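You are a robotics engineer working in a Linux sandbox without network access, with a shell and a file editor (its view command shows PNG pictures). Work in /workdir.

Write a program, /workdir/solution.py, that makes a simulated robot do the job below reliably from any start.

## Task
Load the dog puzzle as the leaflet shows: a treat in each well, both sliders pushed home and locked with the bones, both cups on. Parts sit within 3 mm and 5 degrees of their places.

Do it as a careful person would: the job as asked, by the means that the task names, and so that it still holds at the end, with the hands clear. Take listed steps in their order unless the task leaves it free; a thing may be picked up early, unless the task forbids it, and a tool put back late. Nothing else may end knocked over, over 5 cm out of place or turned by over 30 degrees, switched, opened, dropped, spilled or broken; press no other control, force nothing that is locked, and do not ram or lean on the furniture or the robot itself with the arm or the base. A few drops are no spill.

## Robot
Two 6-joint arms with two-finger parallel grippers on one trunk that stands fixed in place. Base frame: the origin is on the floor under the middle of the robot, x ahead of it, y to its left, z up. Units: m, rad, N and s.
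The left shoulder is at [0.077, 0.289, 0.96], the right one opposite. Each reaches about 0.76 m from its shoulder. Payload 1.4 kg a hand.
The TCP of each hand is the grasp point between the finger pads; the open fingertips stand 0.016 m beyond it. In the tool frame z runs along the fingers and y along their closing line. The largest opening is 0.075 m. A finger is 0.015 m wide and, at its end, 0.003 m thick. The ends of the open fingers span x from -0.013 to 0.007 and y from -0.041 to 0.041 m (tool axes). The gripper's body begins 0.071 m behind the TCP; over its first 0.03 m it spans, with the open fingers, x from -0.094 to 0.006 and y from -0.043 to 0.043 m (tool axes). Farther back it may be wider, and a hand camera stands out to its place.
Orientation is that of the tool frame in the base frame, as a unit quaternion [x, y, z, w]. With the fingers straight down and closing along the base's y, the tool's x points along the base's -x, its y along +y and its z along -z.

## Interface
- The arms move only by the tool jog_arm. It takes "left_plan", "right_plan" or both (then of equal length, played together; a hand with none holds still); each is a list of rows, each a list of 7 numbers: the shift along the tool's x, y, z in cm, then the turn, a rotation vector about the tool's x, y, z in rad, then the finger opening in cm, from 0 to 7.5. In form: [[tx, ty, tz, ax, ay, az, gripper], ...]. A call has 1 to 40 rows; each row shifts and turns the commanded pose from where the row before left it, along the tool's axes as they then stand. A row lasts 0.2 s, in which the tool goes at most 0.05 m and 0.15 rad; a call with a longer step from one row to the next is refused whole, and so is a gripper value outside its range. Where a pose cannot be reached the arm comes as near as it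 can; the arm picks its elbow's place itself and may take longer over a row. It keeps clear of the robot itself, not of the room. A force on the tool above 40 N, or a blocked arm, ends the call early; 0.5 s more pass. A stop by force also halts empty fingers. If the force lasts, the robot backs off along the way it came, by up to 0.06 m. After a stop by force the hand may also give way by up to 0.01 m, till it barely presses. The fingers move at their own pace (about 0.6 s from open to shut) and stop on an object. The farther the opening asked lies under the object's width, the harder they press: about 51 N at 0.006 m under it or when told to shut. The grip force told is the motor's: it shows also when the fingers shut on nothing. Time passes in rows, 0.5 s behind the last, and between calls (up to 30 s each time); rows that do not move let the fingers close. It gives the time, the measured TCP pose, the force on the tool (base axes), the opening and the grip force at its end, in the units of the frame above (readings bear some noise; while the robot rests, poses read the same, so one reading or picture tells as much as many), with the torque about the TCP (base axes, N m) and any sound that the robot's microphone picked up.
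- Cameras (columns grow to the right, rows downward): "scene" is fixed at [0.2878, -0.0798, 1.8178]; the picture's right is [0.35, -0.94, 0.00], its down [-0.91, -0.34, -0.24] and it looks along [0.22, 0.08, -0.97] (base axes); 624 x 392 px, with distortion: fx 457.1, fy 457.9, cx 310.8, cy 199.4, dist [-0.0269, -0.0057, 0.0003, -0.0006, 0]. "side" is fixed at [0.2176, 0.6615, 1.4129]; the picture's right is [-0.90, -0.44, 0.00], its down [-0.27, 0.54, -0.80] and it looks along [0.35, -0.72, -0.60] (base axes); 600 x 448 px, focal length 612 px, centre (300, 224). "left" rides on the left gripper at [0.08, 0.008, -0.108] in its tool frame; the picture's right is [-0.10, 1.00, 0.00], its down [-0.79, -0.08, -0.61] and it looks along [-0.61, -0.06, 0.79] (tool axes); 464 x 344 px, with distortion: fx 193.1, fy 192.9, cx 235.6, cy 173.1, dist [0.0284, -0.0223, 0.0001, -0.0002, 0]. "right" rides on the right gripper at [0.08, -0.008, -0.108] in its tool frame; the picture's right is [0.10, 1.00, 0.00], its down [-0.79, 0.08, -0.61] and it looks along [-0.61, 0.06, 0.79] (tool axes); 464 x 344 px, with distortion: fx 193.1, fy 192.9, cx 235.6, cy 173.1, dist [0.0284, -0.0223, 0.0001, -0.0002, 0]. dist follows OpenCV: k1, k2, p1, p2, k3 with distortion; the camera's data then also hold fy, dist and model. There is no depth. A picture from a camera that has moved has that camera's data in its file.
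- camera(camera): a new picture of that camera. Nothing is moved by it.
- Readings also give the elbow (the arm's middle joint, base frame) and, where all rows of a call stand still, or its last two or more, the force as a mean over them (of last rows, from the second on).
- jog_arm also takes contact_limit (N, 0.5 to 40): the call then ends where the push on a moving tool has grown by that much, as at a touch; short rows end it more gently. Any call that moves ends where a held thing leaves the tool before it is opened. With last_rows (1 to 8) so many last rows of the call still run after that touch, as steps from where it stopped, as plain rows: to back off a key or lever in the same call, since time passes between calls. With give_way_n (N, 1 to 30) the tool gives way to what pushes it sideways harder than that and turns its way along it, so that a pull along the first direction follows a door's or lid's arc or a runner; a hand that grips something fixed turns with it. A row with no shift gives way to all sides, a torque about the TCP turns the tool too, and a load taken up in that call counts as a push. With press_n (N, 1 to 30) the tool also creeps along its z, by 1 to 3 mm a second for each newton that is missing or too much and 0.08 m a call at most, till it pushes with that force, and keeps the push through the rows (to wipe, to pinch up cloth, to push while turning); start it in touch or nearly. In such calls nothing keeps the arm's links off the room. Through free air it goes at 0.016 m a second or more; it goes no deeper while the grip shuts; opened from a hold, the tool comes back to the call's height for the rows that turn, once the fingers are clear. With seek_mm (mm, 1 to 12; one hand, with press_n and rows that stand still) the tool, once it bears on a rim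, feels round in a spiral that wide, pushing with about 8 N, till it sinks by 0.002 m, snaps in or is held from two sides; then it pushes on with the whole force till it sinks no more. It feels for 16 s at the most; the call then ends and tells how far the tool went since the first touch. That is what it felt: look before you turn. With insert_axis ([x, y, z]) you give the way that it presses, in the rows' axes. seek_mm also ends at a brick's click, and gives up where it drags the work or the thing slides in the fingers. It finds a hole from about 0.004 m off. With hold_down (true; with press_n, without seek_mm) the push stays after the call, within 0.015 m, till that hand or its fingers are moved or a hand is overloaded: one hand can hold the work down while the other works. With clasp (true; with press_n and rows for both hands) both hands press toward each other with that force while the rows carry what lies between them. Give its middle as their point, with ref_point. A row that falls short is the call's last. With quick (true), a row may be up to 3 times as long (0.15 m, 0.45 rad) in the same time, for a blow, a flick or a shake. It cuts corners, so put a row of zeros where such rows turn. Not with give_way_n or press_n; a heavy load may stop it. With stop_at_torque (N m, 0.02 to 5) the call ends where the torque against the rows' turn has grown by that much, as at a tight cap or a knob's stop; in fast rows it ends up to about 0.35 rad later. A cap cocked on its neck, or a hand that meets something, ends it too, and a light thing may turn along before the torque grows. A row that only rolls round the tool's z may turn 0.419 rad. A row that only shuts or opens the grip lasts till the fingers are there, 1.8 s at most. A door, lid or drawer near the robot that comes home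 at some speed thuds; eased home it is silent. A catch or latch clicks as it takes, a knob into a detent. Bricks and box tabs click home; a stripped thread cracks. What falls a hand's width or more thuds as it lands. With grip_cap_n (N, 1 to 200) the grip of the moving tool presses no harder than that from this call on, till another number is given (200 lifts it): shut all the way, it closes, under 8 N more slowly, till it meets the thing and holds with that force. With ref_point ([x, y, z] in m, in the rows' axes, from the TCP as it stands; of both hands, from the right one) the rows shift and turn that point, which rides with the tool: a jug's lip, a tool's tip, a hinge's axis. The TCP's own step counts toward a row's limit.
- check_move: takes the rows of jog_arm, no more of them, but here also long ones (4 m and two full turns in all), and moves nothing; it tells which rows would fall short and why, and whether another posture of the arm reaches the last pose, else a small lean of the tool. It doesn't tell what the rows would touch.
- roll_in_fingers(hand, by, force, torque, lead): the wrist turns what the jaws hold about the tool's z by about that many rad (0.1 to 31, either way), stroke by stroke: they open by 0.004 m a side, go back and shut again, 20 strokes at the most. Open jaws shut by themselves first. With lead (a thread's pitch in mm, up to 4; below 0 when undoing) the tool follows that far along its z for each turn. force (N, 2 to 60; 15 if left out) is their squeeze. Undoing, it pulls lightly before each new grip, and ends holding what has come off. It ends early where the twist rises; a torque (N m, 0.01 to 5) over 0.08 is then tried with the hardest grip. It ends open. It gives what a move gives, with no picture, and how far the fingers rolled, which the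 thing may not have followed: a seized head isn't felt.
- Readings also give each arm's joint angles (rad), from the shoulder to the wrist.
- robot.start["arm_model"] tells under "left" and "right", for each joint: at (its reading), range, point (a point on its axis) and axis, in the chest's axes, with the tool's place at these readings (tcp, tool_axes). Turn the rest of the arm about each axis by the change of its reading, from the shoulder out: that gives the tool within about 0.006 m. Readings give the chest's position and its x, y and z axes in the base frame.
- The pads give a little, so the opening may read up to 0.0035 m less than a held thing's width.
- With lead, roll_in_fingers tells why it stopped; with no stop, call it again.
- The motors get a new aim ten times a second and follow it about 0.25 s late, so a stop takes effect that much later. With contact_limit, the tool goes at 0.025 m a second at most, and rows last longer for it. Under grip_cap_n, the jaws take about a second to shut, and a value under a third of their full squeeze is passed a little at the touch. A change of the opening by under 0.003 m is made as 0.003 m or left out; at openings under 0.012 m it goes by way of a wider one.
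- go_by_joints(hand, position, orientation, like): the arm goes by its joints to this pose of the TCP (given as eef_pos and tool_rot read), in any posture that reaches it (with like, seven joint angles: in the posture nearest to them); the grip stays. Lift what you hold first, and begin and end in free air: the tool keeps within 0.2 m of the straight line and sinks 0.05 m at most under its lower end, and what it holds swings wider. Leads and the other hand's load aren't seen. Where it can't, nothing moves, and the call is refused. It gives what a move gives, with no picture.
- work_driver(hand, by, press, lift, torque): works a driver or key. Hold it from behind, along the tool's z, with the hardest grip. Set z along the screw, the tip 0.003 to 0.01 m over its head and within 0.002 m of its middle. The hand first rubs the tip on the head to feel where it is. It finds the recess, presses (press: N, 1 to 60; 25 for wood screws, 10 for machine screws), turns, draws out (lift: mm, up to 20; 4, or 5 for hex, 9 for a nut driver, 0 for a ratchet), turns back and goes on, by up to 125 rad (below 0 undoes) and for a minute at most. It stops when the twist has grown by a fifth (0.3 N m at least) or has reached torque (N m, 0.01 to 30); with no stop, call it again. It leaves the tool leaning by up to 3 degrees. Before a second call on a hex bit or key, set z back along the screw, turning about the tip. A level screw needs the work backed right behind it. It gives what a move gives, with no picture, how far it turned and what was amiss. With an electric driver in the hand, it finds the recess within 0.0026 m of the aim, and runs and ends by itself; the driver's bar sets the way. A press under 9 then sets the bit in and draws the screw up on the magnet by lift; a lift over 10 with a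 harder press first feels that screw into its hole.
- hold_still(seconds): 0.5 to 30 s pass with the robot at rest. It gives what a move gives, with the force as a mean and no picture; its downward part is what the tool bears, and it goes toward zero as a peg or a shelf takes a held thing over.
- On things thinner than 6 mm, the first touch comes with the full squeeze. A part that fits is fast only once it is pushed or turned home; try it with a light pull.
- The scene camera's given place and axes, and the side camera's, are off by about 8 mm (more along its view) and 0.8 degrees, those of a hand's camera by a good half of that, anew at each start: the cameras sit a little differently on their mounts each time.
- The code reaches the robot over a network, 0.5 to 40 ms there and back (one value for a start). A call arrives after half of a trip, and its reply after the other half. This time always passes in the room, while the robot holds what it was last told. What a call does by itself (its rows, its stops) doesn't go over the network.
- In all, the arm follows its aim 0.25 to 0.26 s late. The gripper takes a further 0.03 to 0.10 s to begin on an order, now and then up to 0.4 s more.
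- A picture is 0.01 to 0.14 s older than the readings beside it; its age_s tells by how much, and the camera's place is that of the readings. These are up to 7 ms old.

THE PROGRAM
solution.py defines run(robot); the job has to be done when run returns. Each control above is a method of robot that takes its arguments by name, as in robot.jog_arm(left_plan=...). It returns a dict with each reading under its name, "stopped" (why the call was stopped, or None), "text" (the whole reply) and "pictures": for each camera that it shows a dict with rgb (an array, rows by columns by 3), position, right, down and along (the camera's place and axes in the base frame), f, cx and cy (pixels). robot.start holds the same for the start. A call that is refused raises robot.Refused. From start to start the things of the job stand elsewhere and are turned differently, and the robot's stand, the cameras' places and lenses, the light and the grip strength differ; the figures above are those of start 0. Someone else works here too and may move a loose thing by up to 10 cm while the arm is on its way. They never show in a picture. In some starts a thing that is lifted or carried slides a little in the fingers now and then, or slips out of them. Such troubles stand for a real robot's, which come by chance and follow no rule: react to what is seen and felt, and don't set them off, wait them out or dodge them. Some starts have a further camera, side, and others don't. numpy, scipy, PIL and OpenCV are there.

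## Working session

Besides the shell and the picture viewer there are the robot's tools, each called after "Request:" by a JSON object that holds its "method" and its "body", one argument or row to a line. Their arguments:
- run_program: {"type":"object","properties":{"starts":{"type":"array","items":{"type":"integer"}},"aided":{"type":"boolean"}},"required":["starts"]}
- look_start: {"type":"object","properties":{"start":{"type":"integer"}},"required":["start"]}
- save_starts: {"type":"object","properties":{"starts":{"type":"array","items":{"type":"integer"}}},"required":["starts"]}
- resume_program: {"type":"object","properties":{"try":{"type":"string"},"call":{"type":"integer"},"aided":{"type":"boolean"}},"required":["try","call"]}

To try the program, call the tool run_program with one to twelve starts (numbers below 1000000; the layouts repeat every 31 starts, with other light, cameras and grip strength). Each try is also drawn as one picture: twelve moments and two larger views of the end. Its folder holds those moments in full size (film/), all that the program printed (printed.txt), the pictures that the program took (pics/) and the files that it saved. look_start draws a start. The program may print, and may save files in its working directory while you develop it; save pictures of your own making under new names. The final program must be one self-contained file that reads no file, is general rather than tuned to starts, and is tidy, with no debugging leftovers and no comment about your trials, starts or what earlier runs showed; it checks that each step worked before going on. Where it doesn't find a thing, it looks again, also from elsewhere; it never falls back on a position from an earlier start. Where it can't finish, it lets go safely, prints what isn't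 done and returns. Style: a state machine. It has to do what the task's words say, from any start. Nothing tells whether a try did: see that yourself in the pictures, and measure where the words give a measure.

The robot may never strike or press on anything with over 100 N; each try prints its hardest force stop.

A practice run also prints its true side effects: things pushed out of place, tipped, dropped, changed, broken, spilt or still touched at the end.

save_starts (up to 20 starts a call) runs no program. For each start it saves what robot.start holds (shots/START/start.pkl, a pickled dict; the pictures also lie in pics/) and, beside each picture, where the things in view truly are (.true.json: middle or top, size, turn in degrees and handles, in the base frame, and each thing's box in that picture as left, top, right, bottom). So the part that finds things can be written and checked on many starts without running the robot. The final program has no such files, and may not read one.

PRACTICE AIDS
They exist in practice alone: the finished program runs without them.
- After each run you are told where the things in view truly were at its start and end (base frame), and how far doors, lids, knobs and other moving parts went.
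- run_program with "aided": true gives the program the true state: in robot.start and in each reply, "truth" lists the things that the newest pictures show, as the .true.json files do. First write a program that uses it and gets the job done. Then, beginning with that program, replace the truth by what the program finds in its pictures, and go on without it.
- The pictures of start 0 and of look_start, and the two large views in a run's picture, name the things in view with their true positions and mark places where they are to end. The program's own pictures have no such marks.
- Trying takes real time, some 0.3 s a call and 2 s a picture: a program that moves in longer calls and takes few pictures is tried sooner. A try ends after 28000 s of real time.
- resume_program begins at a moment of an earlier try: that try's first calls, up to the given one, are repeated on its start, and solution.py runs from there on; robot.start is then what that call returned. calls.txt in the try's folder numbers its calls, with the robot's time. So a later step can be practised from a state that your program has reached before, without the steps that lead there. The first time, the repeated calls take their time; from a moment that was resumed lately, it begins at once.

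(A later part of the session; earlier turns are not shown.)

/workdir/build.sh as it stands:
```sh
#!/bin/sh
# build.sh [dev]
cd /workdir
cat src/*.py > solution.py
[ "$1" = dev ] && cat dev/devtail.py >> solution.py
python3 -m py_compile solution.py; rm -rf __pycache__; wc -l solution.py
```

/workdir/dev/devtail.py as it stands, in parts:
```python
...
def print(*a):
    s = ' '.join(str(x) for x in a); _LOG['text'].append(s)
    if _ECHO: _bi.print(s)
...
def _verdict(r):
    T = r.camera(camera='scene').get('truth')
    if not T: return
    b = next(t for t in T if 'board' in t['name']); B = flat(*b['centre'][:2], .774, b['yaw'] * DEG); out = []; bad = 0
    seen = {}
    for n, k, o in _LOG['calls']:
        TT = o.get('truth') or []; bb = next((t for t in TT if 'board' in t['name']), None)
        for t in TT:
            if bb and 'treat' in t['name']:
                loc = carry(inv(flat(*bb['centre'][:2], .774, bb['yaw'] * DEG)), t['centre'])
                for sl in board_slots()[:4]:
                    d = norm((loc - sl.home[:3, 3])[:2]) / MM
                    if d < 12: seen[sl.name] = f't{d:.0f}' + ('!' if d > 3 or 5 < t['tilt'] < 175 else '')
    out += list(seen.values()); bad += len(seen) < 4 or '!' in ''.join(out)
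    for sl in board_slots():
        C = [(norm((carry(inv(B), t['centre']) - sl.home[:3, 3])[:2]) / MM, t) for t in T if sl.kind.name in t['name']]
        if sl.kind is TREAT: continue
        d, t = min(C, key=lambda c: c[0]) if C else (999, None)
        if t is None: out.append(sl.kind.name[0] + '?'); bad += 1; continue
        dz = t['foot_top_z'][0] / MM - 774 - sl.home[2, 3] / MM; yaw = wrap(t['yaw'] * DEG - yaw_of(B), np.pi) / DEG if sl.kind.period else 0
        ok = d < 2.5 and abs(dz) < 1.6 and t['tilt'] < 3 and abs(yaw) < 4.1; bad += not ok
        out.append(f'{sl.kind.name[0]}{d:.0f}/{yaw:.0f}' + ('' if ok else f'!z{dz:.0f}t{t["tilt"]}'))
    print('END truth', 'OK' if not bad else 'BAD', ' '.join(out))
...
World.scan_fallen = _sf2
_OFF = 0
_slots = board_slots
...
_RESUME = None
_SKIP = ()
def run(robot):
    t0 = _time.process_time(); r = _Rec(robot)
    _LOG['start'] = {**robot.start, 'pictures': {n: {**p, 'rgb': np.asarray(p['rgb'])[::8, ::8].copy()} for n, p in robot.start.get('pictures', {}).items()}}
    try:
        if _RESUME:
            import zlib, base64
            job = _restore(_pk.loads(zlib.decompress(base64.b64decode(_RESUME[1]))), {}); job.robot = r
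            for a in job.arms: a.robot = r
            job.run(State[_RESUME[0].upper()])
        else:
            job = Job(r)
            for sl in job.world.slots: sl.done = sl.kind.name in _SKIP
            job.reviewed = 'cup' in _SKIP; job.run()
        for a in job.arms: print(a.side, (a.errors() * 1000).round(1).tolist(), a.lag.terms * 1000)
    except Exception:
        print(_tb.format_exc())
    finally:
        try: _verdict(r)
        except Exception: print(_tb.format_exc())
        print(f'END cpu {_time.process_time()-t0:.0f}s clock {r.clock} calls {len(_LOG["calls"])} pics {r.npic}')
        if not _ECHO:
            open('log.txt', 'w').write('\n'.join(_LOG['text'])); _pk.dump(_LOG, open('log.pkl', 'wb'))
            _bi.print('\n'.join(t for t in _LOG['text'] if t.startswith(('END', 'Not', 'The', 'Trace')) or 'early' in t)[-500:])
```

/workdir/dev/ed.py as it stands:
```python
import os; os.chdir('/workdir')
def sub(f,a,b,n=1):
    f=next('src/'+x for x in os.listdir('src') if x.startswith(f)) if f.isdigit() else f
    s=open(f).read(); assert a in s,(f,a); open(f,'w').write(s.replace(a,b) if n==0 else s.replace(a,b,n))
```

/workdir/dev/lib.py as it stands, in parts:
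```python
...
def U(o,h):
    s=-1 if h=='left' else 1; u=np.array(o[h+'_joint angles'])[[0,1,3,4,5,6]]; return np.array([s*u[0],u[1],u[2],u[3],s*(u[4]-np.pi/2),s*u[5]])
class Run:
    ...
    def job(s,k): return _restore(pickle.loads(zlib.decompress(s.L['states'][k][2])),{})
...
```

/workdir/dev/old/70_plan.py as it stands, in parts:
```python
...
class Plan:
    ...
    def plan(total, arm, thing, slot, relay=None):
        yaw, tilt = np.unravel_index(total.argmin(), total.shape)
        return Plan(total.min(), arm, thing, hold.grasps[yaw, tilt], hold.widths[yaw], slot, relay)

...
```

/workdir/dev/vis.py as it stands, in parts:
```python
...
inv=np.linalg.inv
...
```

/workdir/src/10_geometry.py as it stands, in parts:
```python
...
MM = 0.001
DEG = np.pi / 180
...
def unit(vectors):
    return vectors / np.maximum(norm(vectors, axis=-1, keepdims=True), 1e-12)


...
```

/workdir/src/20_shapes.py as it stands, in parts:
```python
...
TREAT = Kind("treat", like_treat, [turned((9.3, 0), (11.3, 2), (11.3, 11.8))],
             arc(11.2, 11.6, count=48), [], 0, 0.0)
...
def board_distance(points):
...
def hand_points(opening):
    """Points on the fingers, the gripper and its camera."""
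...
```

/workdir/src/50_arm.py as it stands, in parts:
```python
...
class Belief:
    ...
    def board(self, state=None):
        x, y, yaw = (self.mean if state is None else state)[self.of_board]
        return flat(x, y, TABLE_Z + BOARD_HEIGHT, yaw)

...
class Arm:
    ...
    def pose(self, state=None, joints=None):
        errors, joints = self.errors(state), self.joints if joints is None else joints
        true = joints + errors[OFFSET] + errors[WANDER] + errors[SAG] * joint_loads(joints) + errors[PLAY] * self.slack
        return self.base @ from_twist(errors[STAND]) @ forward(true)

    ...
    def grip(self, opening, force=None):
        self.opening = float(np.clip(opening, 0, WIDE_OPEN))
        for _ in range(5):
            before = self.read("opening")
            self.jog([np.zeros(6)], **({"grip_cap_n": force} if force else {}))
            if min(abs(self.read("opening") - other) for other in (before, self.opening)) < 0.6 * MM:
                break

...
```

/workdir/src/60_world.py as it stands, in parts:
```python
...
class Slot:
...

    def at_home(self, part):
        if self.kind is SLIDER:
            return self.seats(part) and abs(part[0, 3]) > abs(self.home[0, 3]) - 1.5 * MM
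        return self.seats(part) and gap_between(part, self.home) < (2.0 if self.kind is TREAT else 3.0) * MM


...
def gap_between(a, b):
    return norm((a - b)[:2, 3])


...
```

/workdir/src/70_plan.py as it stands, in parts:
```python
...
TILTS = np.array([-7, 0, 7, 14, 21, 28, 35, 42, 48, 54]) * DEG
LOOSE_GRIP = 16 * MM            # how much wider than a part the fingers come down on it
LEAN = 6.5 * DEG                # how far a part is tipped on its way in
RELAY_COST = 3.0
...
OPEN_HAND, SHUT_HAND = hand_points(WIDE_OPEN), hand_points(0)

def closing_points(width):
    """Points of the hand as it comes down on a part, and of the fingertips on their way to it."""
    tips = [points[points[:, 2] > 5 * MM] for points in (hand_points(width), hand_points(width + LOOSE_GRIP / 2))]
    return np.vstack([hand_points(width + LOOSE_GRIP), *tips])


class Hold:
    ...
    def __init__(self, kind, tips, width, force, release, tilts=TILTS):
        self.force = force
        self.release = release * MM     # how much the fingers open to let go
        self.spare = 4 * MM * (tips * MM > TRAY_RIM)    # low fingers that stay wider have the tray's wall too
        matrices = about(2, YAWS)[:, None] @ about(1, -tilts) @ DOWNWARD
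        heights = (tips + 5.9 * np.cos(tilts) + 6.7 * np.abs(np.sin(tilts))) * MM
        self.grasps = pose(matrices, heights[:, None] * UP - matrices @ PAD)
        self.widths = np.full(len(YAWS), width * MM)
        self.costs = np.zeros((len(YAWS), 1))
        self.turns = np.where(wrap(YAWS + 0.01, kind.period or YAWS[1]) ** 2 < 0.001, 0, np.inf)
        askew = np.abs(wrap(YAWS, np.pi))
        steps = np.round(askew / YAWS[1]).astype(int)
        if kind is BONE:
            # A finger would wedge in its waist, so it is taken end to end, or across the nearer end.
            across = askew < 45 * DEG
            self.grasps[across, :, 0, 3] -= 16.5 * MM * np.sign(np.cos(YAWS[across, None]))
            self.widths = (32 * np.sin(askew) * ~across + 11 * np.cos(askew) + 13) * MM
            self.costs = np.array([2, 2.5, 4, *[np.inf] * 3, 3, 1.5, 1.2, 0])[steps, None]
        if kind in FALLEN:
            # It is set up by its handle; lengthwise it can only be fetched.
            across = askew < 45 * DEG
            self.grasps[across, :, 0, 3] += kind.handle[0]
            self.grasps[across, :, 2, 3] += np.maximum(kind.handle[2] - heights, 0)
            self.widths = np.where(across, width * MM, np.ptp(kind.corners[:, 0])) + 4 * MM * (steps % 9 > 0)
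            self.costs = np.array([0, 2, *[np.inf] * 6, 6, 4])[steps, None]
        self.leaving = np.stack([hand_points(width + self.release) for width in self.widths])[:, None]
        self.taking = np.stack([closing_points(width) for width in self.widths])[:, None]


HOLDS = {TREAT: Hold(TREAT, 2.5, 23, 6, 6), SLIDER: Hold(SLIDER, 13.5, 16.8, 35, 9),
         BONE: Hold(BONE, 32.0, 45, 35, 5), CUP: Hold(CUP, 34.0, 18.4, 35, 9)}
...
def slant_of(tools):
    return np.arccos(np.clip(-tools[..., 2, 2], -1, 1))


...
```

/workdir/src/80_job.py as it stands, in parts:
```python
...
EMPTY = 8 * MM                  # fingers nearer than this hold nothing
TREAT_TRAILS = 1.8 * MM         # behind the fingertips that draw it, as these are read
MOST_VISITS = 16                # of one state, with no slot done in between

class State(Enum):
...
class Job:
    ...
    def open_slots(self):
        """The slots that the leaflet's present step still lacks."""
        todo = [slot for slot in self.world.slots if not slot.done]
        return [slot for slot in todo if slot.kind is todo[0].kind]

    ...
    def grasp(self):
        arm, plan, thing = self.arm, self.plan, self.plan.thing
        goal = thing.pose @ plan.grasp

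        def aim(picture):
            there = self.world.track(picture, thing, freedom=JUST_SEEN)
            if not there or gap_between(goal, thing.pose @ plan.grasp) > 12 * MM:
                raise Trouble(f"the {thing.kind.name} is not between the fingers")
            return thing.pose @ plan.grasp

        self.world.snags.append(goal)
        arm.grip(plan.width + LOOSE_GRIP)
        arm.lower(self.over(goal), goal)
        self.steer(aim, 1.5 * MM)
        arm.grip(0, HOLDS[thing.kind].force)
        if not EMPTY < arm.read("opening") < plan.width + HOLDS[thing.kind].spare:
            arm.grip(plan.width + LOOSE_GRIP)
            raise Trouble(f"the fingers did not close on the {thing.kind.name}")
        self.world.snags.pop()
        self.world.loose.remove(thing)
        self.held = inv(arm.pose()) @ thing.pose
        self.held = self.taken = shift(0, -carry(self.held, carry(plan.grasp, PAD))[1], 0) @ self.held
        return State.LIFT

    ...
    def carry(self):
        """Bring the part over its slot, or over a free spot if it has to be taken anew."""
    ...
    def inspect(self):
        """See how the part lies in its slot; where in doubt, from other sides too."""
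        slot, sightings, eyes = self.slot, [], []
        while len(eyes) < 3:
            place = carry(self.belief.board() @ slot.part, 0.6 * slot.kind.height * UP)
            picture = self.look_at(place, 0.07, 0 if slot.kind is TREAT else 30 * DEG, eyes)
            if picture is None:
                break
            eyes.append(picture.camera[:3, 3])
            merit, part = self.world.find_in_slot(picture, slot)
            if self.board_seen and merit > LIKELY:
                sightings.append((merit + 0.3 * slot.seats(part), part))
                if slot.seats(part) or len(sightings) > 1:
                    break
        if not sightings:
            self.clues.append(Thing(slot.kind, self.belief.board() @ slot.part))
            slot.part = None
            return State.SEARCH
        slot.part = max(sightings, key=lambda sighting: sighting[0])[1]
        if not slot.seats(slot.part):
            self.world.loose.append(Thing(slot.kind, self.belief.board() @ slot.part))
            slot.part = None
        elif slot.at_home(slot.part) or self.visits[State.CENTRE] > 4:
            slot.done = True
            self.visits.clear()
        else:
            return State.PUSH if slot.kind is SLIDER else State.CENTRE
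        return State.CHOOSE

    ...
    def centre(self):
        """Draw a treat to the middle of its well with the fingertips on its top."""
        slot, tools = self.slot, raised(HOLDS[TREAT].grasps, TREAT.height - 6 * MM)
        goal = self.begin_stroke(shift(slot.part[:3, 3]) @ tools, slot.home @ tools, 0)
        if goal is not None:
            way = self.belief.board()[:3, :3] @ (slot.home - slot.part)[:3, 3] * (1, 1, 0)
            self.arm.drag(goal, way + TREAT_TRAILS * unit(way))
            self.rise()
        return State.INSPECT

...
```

View /workdir/v/a.png

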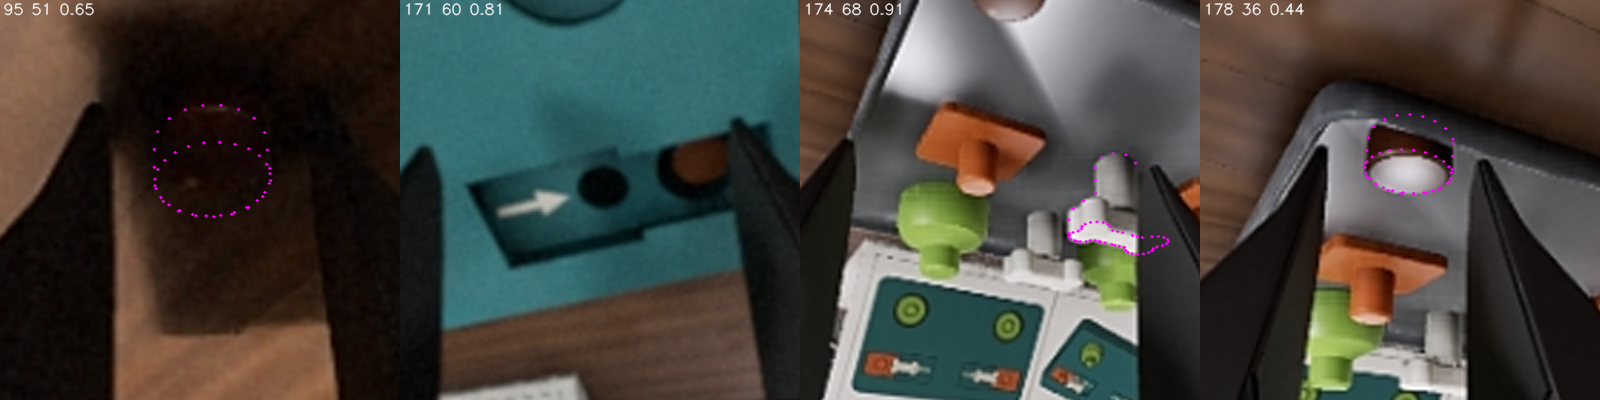

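```bash
cd /workdir && grep -n "LOOSE_GRIP" src/*.py && cat > /tmp/e4.py <<'E'
from ed import *
sub('70','''LOOSE_GRIP = 16 * MM            # how much wider than a part the fingers come down on it
''','')
sub('70','''def closing_points(width):''','''def closing_points(width, loose):''')
sub('70','''hand_points(width + LOOSE_GRIP / 2))]
    return np.vstack([hand_points(width + LOOSE_GRIP), *tips])''','''hand_points(width + loose / 2))]
    return np.vstack([hand_points(width + loose), *tips])''')
sub('70','''        self.release = release * MM ''','''        self.loose = (11 if kind is TREAT else 16) * MM     # how much wider than the part the fingers come down
        self.release = release * MM ''')
sub('70','closing_points(width) for','closing_points(width, self.loose) for')
sub('80','''        goal = thing.pose @ plan.grasp

        def aim''','''        hold, goal = HOLDS[thing.kind], thing.pose @ plan.grasp

        def aim''')
sub('80','plan.width + LOOSE_GRIP','plan.width + hold.loose',0)
sub('80','arm.grip(0, HOLDS[thing.kind].force)','arm.grip(0, hold.force)')
sub('80','plan.width + HOLDS[thing.kind].spare','plan.width + hold.spare')
sub('80','''TREAT_TRAILS = 1.8 * MM         # behind the fingertips that draw it, as these are read
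''','')
sub('80','''        """Draw a treat to the middle of its well with the fingertips on its top."""''','''        """Draw a treat to the middle of its well with the fingertips on its top, a little farther at each try."""''')
sub('80','TREAT.height - 6 * MM)','TREAT.height - 8.5 * MM)')
sub('80','way + TREAT_TRAILS * unit(way))','way + min(1.5 + 0.7 * self.visits[State.CENTRE], 4.5) * MM * unit(way))')
sub('80','''        elif slot.at_home(slot.part) or self.visits[State.CENTRE] > 4:''','''        elif slot.at_home(slot.part, self.visits[State.CENTRE]):''')
sub('60','''    def at_home(self, part):
''','''    def at_home(self, part, tries):
        """Whether a part may stay. The margin for a treat's measured place shrinks with the tries to centre it."""
''')
sub('60','''< (2.0 if self.kind is TREAT else 3.0) * MM''','''< min(1.9 + 0.15 * tries if self.kind is TREAT else 3, 3) * MM''')
E
PYTHONPATH=/workdir/dev python3 /tmp/e4.py; sed -i 's/^_SKIP = ()/_SKIP = ("slider","bone","cup")/; s/^_OFF = 0/_OFF = 3.2/' dev/devtail.py; ./build.sh dev;  sed -i 's/^_SKIP = .*/_SKIP = ()/; s/^_OFF = .*/_OFF = 0/' dev/devtail.py
```

```text
src/70_plan.py:7:LOOSE_GRIP = 16 * MM            # how much wider than a part the fingers come down on it
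src/70_plan.py:17:    tips = [points[points[:, 2] > 5 * MM] for points in (hand_points(width), hand_points(width + LOOSE_GRIP / 2))]
src/70_plan.py:18:    return np.vstack([hand_points(width + LOOSE_GRIP), *tips])
src/80_job.py:353:        arm.grip(plan.width + LOOSE_GRIP)
src/80_job.py:358:            arm.grip(plan.width + LOOSE_GRIP)
2312 solution.py
```

```bash
cd /workdir && cat > /tmp/e5.py <<'E'
from ed import *
sub('80','''        elif slot.at_home(slot.part, self.visits[State.CENTRE]):''','''        elif slot.at_home(slot.part, self.visits[State.CENTRE]) or self.visits[State.CENTRE] > 10:''')
sub('60','def at_home(self, part, tries):','def at_home(self, part, tries=np.inf):')
sub('80','''for slot in self.world.slots if not slot.done]
        print''','''for slot in self.world.slots if not (slot.done and slot.at_home(slot.part))]
        print''')
sub('dev/devtail.py','''            for sl in job.world.slots: sl.done = sl.kind.name in _SKIP
''','''            job.world.slots = [sl for sl in job.world.slots if sl.kind.name not in _SKIP]
''')
sub('dev/devtail.py','''        if sl.kind is TREAT: continue
''','''        if sl.kind is TREAT or sl.kind.name in _SKIP: continue
''')
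E
PYTHONPATH=/workdir/dev python3 /tmp/e5.py; sed -i 's/^_SKIP = ()/_SKIP = ("slider","bone","cup")/; s/^_OFF = 0/_OFF = 3.2/' dev/devtail.py; ./build.sh dev;  sed -i 's/^_SKIP = .*/_SKIP = ()/; s/^_OFF = .*/_OFF = 0/' dev/devtail.py
```

```text
2312 solution.py
```

Request:
{"method": "run_program", "body": {
  "starts": [74,82,93,89,66,73],
  "aided": true
}}

```text
start 74: the program ran to its end; ended at 622 s after 295 calls; force stops 0; side effects: none; picture: runs/022_start74/film.png
truly, at the start (base frame, m): dog puzzle board middle [0.49, 0.185, 0.757], turned -90.0 degrees; liver treat middle [0.431, -0.052, 0.75], turned -90.0 degrees; liver treat middle [0.431, -0.104, 0.75], turned -90.0 degrees; liver treat middle [0.431, -0.156, 0.75], turned -90.0 degrees; liver treat middle [0.405, -0.224, 0.75], turned 44.0 degrees; puzzle slider middle [0.48, -0.036, 0.757], turned 95.0 degrees; puzzle cup middle [0.562, -0.067, 0.766], turned -2.0 degrees; locking bone middle [0.521, -0.131, 0.765], turned -130.0 degrees; puzzle slider middle [0.499, -0.198, 0.757], turned -90.0 degrees; puzzle cup middle [0.647, -0.153, 0.762], turned -37.0 degrees; locking bone middle [0.583, -0.195, 0.765], turned 96.0 degrees; puzzle parts tray middle [0.505, -0.13, 0.746], turned -90.0 degrees
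truly, at the end (base frame, m): dog puzzle board middle [0.49, 0.185, 0.757], turned -90.0 degrees; liver treat middle [0.442, 0.097, 0.766], turned -100.0 degrees; liver treat middle [0.443, 0.273, 0.766], turned -50.0 degrees; liver treat middle [0.537, 0.297, 0.755], turned 29.0 degrees; liver treat middle [0.538, 0.072, 0.755], turned 116.0 degrees; puzzle slider middle [0.48, -0.036, 0.757], turned 95.0 degrees; puzzle cup middle [0.562, -0.067, 0.766], turned -2.0 degrees; locking bone middle [0.521, -0.131, 0.765], turned -130.0 degrees; puzzle slider middle [0.499, -0.198, 0.757], turned -90.0 degrees; puzzle cup middle [0.647, -0.153, 0.762], turned -37.0 degrees; locking bone middle [0.583, -0.195, 0.765], turned 96.0 degrees; small yellow t-shirt middle [0.562, 0.541, 0.774], its own corners (two of the hem, then the upper outer ends) [[0.562, 0.472, 0.742], [0.562, 0.529, 0.741], [0.656, 0.57, 0.741], [0.48, 0.482, 0.745]], the middle of its top edge [0.567, 0.632, 0.741], 21% lying open; puzzle parts tray middle [0.505, -0.13, 0.746], turned -90.0 degrees
The puzzle is loaded.
END truth OK t0 t1 t1 t2
END cpu 29s clock 621.7 calls 295 pics 71

start 82: the program ran to its end; ended at 764 s after 349 calls; force stops 0; side effects: none; picture: runs/022_start82/film.png
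truly, at the start (base frame, m): dog puzzle board middle [0.484, 0.184, 0.757], turned -77.0 degrees; liver treat middle [0.481, -0.052, 0.75], turned -90.0 degrees; liver treat middle [0.481, -0.104, 0.75], turned -90.0 degrees; liver treat middle [0.481, -0.156, 0.75], turned -90.0 degrees; liver treat middle [0.484, -0.235, 0.75], turned 175.0 degrees; puzzle slider middle [0.55, -0.041, 0.757], turned -120.0 degrees; puzzle cup middle [0.621, -0.07, 0.766], turned -90.0 degrees; locking bone middle [0.537, -0.13, 0.765], turned -90.0 degrees; puzzle slider middle [0.549, -0.198, 0.757], turned -90.0 degrees; puzzle cup middle [0.724, -0.202, 0.762], turned 94.0 degrees; locking bone middle [0.61, -0.13, 0.765], turned -90.0 degrees; puzzle parts tray middle [0.555, -0.13, 0.746], turned -90.0 degrees
truly, at the end (base frame, m): dog puzzle board middle [0.484, 0.184, 0.757], turned -77.0 degrees; liver treat middle [0.417, 0.259, 0.766], turned -57.0 degrees; liver treat middle [0.459, 0.089, 0.766], turned -66.0 degrees; liver treat middle [0.504, 0.305, 0.755], turned -7.0 degrees; liver treat middle [0.556, 0.084, 0.755], turned 177.0 degrees; puzzle slider middle [0.55, -0.041, 0.757], turned -120.0 degrees; puzzle cup middle [0.621, -0.07, 0.766], turned -90.0 degrees; locking bone middle [0.574, -0.119, 0.765], turned -90.0 degrees; puzzle slider middle [0.549, -0.198, 0.757], turned -90.0 degrees; puzzle cup middle [0.724, -0.202, 0.762], turned 94.0 degrees; locking bone middle [0.61, -0.13, 0.765], turned -90.0 degrees; small yellow t-shirt middle [0.612, 0.541, 0.774], its own corners (two of the hem, then the upper outer ends) [[0.612, 0.472, 0.742], [0.612, 0.529, 0.741], [0.706, 0.57, 0.741], [0.53, 0.482, 0.745]], the middle of its top edge [0.617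, 0.632, 0.741], 21% lying open; puzzle parts tray middle [0.555, -0.13, 0.746], turned -90.0 degrees
The puzzle is loaded.
END truth OK t0 t3 t2 t2
END cpu 32s clock 764.3 calls 349 pics 80

start 93: the program ran to its end; ended at 790 s after 339 calls; force stops 0; side effects: none; picture: runs/022_start93/film.png
truly, at the start (base frame, m): dog puzzle board middle [0.526, 0.186, 0.757], turned -93.0 degrees; liver treat middle [0.487, -0.042, 0.75], turned 102.0 degrees; liver treat middle [0.489, -0.114, 0.75], turned 125.0 degrees; liver treat middle [0.481, -0.156, 0.75], turned -90.0 degrees; liver treat middle [0.428, -0.023, 0.746], turned 163.0 degrees; puzzle slider middle [0.549, -0.062, 0.757], turned -90.0 degrees; puzzle cup middle [0.621, -0.07, 0.766], turned -90.0 degrees; locking bone middle [0.537, -0.13, 0.765], turned -90.0 degrees; puzzle slider middle [0.549, -0.198, 0.757], turned -90.0 degrees; puzzle cup middle [0.721, -0.206, 0.762], turned -168.0 degrees; locking bone middle [0.682, -0.132, 0.761], turned -96.0 degrees; puzzle parts tray middle [0.555, -0.13, 0.746], turned -90.0 degrees
truly, at the end (base frame, m): dog puzzle board middle [0.526, 0.186, 0.757], turned -93.0 degrees; liver treat middle [0.475, 0.101, 0.766], turned 119.0 degrees; liver treat middle [0.583, 0.295, 0.755], turned 159.0 degrees; liver treat middle [0.565, 0.072, 0.755], turned -26.0 degrees; liver treat middle [0.482, 0.276, 0.766], turned 160.0 degrees; puzzle slider middle [0.549, -0.062, 0.757], turned -90.0 degrees; puzzle cup middle [0.621, -0.07, 0.766], turned -90.0 degrees; locking bone middle [0.537, -0.13, 0.765], turned -90.0 degrees; puzzle slider middle [0.549, -0.198, 0.757], turned -90.0 degrees; puzzle cup middle [0.721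, -0.206, 0.762], turned -168.0 degrees; locking bone middle [0.682, -0.132, 0.761], turned -96.0 degrees; small yellow t-shirt middle [0.612, 0.541, 0.774], its own corners (two of the hem, then the upper outer ends) [[0.612, 0.472, 0.742], [0.612, 0.529, 0.741], [0.706, 0.57, 0.741], [0.53, 0.482, 0.745]], the middle of its top edge [0.617, 0.632, 0.741], 21% lying open
grasp ended early: the treat is not between the fingers
Not done: left treat in channel well
END truth BAD t2 t1 t5! t1
END cpu 39s clock 789.6 calls 339 pics 85

start 89: the program ran to its end; ended at 112 s after 47 calls; force stops 0; side effects: dp treat1 is still touched; picture: runs/022_start89/film.png
truly, at the start (base frame, m): dog puzzle board middle [0.49, 0.135, 0.757], turned -90.0 degrees; liver treat middle [0.412, -0.114, 0.75], turned 157.0 degrees; liver treat middle [0.431, -0.154, 0.75], turned -90.0 degrees; liver treat middle [0.431, -0.206, 0.75], turned -90.0 degrees; liver treat middle [0.405, -0.277, 0.75], turned -176.0 degrees; puzzle slider middle [0.499, -0.112, 0.757], turned -90.0 degrees; puzzle cup middle [0.571, -0.12, 0.766], turned -90.0 degrees; locking bone middle [0.487, -0.18, 0.765], turned -90.0 degrees; puzzle slider middle [0.499, -0.248, 0.757], turned -90.0 degrees; puzzle cup middle [0.571, -0.24, 0.766], turned -90.0 degrees; locking bone middle [0.56, -0.18, 0.765], turned -90.0 degrees; puzzle parts tray middle [0.505, -0.18, 0.746], turned -90.0 degrees
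truly, at the end (base frame, m): dog puzzle board middle [0.49, 0.135, 0.757], turned -90.0 degrees; liver treat middle [0.412, -0.114, 0.75], turned 157.0 degrees; liver treat middle [0.344, -0.02, 0.808], turned -20.0 degrees; liver treat middle [0.431, -0.206, 0.75], turned -90.0 degrees; liver treat middle [0.405, -0.277, 0.75], turned -176.0 degrees; puzzle slider middle [0.499, -0.112, 0.757], turned -90.0 degrees; puzzle cup middle [0.571, -0.12, 0.766], turned -90.0 degrees; locking bone middle [0.487, -0.18, 0.765], turned -90.0 degrees; puzzle slider middle [0.499, -0.248, 0.757], turned -90.0 degrees; puzzle cup middle [0.571, -0.24, 0.766], turned -90.0 degrees; locking bone middle [0.56, -0.18, 0.765], turned -90.0 degrees; puzzle parts tray middle [0.505, -0.18, 0.746], turned -90.0 degrees; small yellow t-shirt middle [0.562, 0.491, 0.774], its own corners (two of the hem, then the upper outer ends) [[0.562, 0.422, 0.742], [0.562, 0.479, 0.741], [0.656, 0.52, 0.741], [0.48, 0.432, 0.745]], the middle of its top edge [0.567, 0.582, 0.741], 21% lying open; dog puzzle leaflet middle [0.762, -0.062, 0.873], turned -92.0 degrees
efault('at', []): return _carry(s)
                                                                                                                                          ~~~~~~^^^
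  File "solution.py", line 2181, in g
    if name == 'carry': print('    to', s.slot.name if s.slot else s.target[:3, 3] * 1000)
                                                                   ~~~~~~~~^^^^^^^
TypeError: 'NoneType' object is not subscriptable

END truth BAD 
END cpu 7s clock 112.0 calls 47 pics 17

start 66: the program ran to its end; ended at 795 s after 383 calls; force stops 0; side effects: none; picture: runs/022_start66/film.png
truly, at the start (base frame, m): dog puzzle board middle [0.422, 0.229, 0.757], turned 168.0 degrees; liver treat middle [0.407, 0.009, 0.75], turned 79.0 degrees; liver treat middle [0.448, -0.02, 0.75], turned 58.0 degrees; liver treat middle [0.428, -0.121, 0.75], turned -110.0 degrees; liver treat middle [0.374, -0.065, 0.746], turned 28.0 degrees; puzzle slider middle [0.499, -0.012, 0.757], turned -90.0 degrees; puzzle cup middle [0.571, -0.02, 0.766], turned -90.0 degrees; locking bone middle [0.487, -0.08, 0.765], turned -90.0 degrees; puzzle slider middle [0.499, -0.148, 0.757], turned -90.0 degrees; puzzle cup middle [0.571, -0.14, 0.766], turned -90.0 degrees; locking bone middle [0.56, -0.08, 0.765], turned -90.0 degrees; puzzle parts tray middle [0.505, -0.08, 0.746], turned -90.0 degrees
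truly, at the end (base frame, m): dog puzzle board middle [0.422, 0.229, 0.757], turned 168.0 degrees; liver treat middle [0.346, 0.294, 0.766], turned 79.0 degrees; liver treat middle [0.519, 0.259, 0.766], turned 76.0 degrees; liver treat middle [0.303, 0.206, 0.755], turned -151.0 degrees; liver treat middle [0.526, 0.16, 0.755], turned -57.0 degrees; puzzle slider middle [0.499, -0.012, 0.757], turned -90.0 degrees; puzzle cup middle [0.571, -0.02, 0.766], turned -90.0 degrees; locking bone middle [0.487, -0.08, 0.765], turned -90.0 degrees; puzzle slider middle [0.499, -0.148, 0.757], turned -90.0 degrees; puzzle cup middle [0.571, -0.14, 0.766], turned -90.0 degrees; locking bone middle [0.56, -0.08, 0.765], turned -90.0 degrees; small yellow t-shirt middle [0.562, 0.591, 0.774], its own corners (two of the hem, then the upper outer ends) [[0.562, 0.522, 0.742], [0.562, 0.579, 0.741], [0.656, 0.62, 0.741], [0.48, 0.532, 0.745]], the middle of its top edge [0.567, 0.682, 0.741], 21% lying open
Not done: left treat in channel well
END truth BAD t0 t2 t4! t1
END cpu 32s clock 794.8 calls 383 pics 90

start 73: the program ran to its end; ended at 511 s after 252 calls; force stops 0; side effects: none; picture: runs/022_start73/film.png
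truly, at the start (base frame, m): dog puzzle board middle [0.472, 0.188, 0.757], turned -87.0 degrees; liver treat middle [0.413, -0.039, 0.75], turned 132.0 degrees; liver treat middle [0.412, -0.11, 0.75], turned 108.0 degrees; liver treat middle [0.431, -0.156, 0.75], turned -90.0 degrees; liver treat middle [0.299, -0.184, 0.746], turned -79.0 degrees; puzzle slider middle [0.499, -0.062, 0.757], turned -90.0 degrees; puzzle cup middle [0.571, -0.07, 0.766], turned -90.0 degrees; locking bone middle [0.525, -0.129, 0.765], turned -173.0 degrees; puzzle slider middle [0.499, -0.198, 0.757], turned -90.0 degrees; puzzle cup middle [0.659, -0.209, 0.762], turned -126.0 degrees; locking bone middle [0.634, -0.096, 0.761], turned -173.0 degrees; puzzle parts tray middle [0.505, -0.13, 0.746], turned -90.0 degrees
truly, at the end (base frame, m): dog puzzle board middle [0.472, 0.188, 0.757], turned -87.0 degrees; liver treat middle [0.419, 0.274, 0.766], turned 164.0 degrees; liver treat middle [0.513, 0.302, 0.755], turned -170.0 degrees; liver treat middle [0.429, 0.097, 0.766], turned -68.0 degrees; liver treat middle [0.523, 0.079, 0.755], turned -17.0 degrees; puzzle slider middle [0.499, -0.062, 0.757], turned -90.0 degrees; puzzle cup middle [0.571, -0.07, 0.766], turned -90.0 degrees; locking bone middle [0.525, -0.129, 0.765], turned -173.0 degrees; puzzle slider middle [0.499, -0.198, 0.757], turned -90.0 degrees; puzzle cup middle [0.659, -0.209, 0.762], turned -126.0 degrees; locking bone middle [0.634, -0.096, 0.761], turned -173.0 degrees; small yellow t-shirt middle [0.562, 0.541, 0.774], its own corners (two of the hem, then the upper outer ends) [[0.562, 0.472, 0.742], [0.562, 0.529, 0.741], [0.656, 0.57, 0.741], [0.48, 0.482, 0.745]], the middle of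 its top edge [0.567, 0.632, 0.741], 21% lying open; puzzle parts tray middle [0.505, -0.13, 0.746], turned -90.0 degrees
grasp ended early: the treat is not between the fingers
The puzzle is loaded.
END truth OK t1 t1 t1 t1
END cpu 30s clock 511.4 calls 252 pics 69
```

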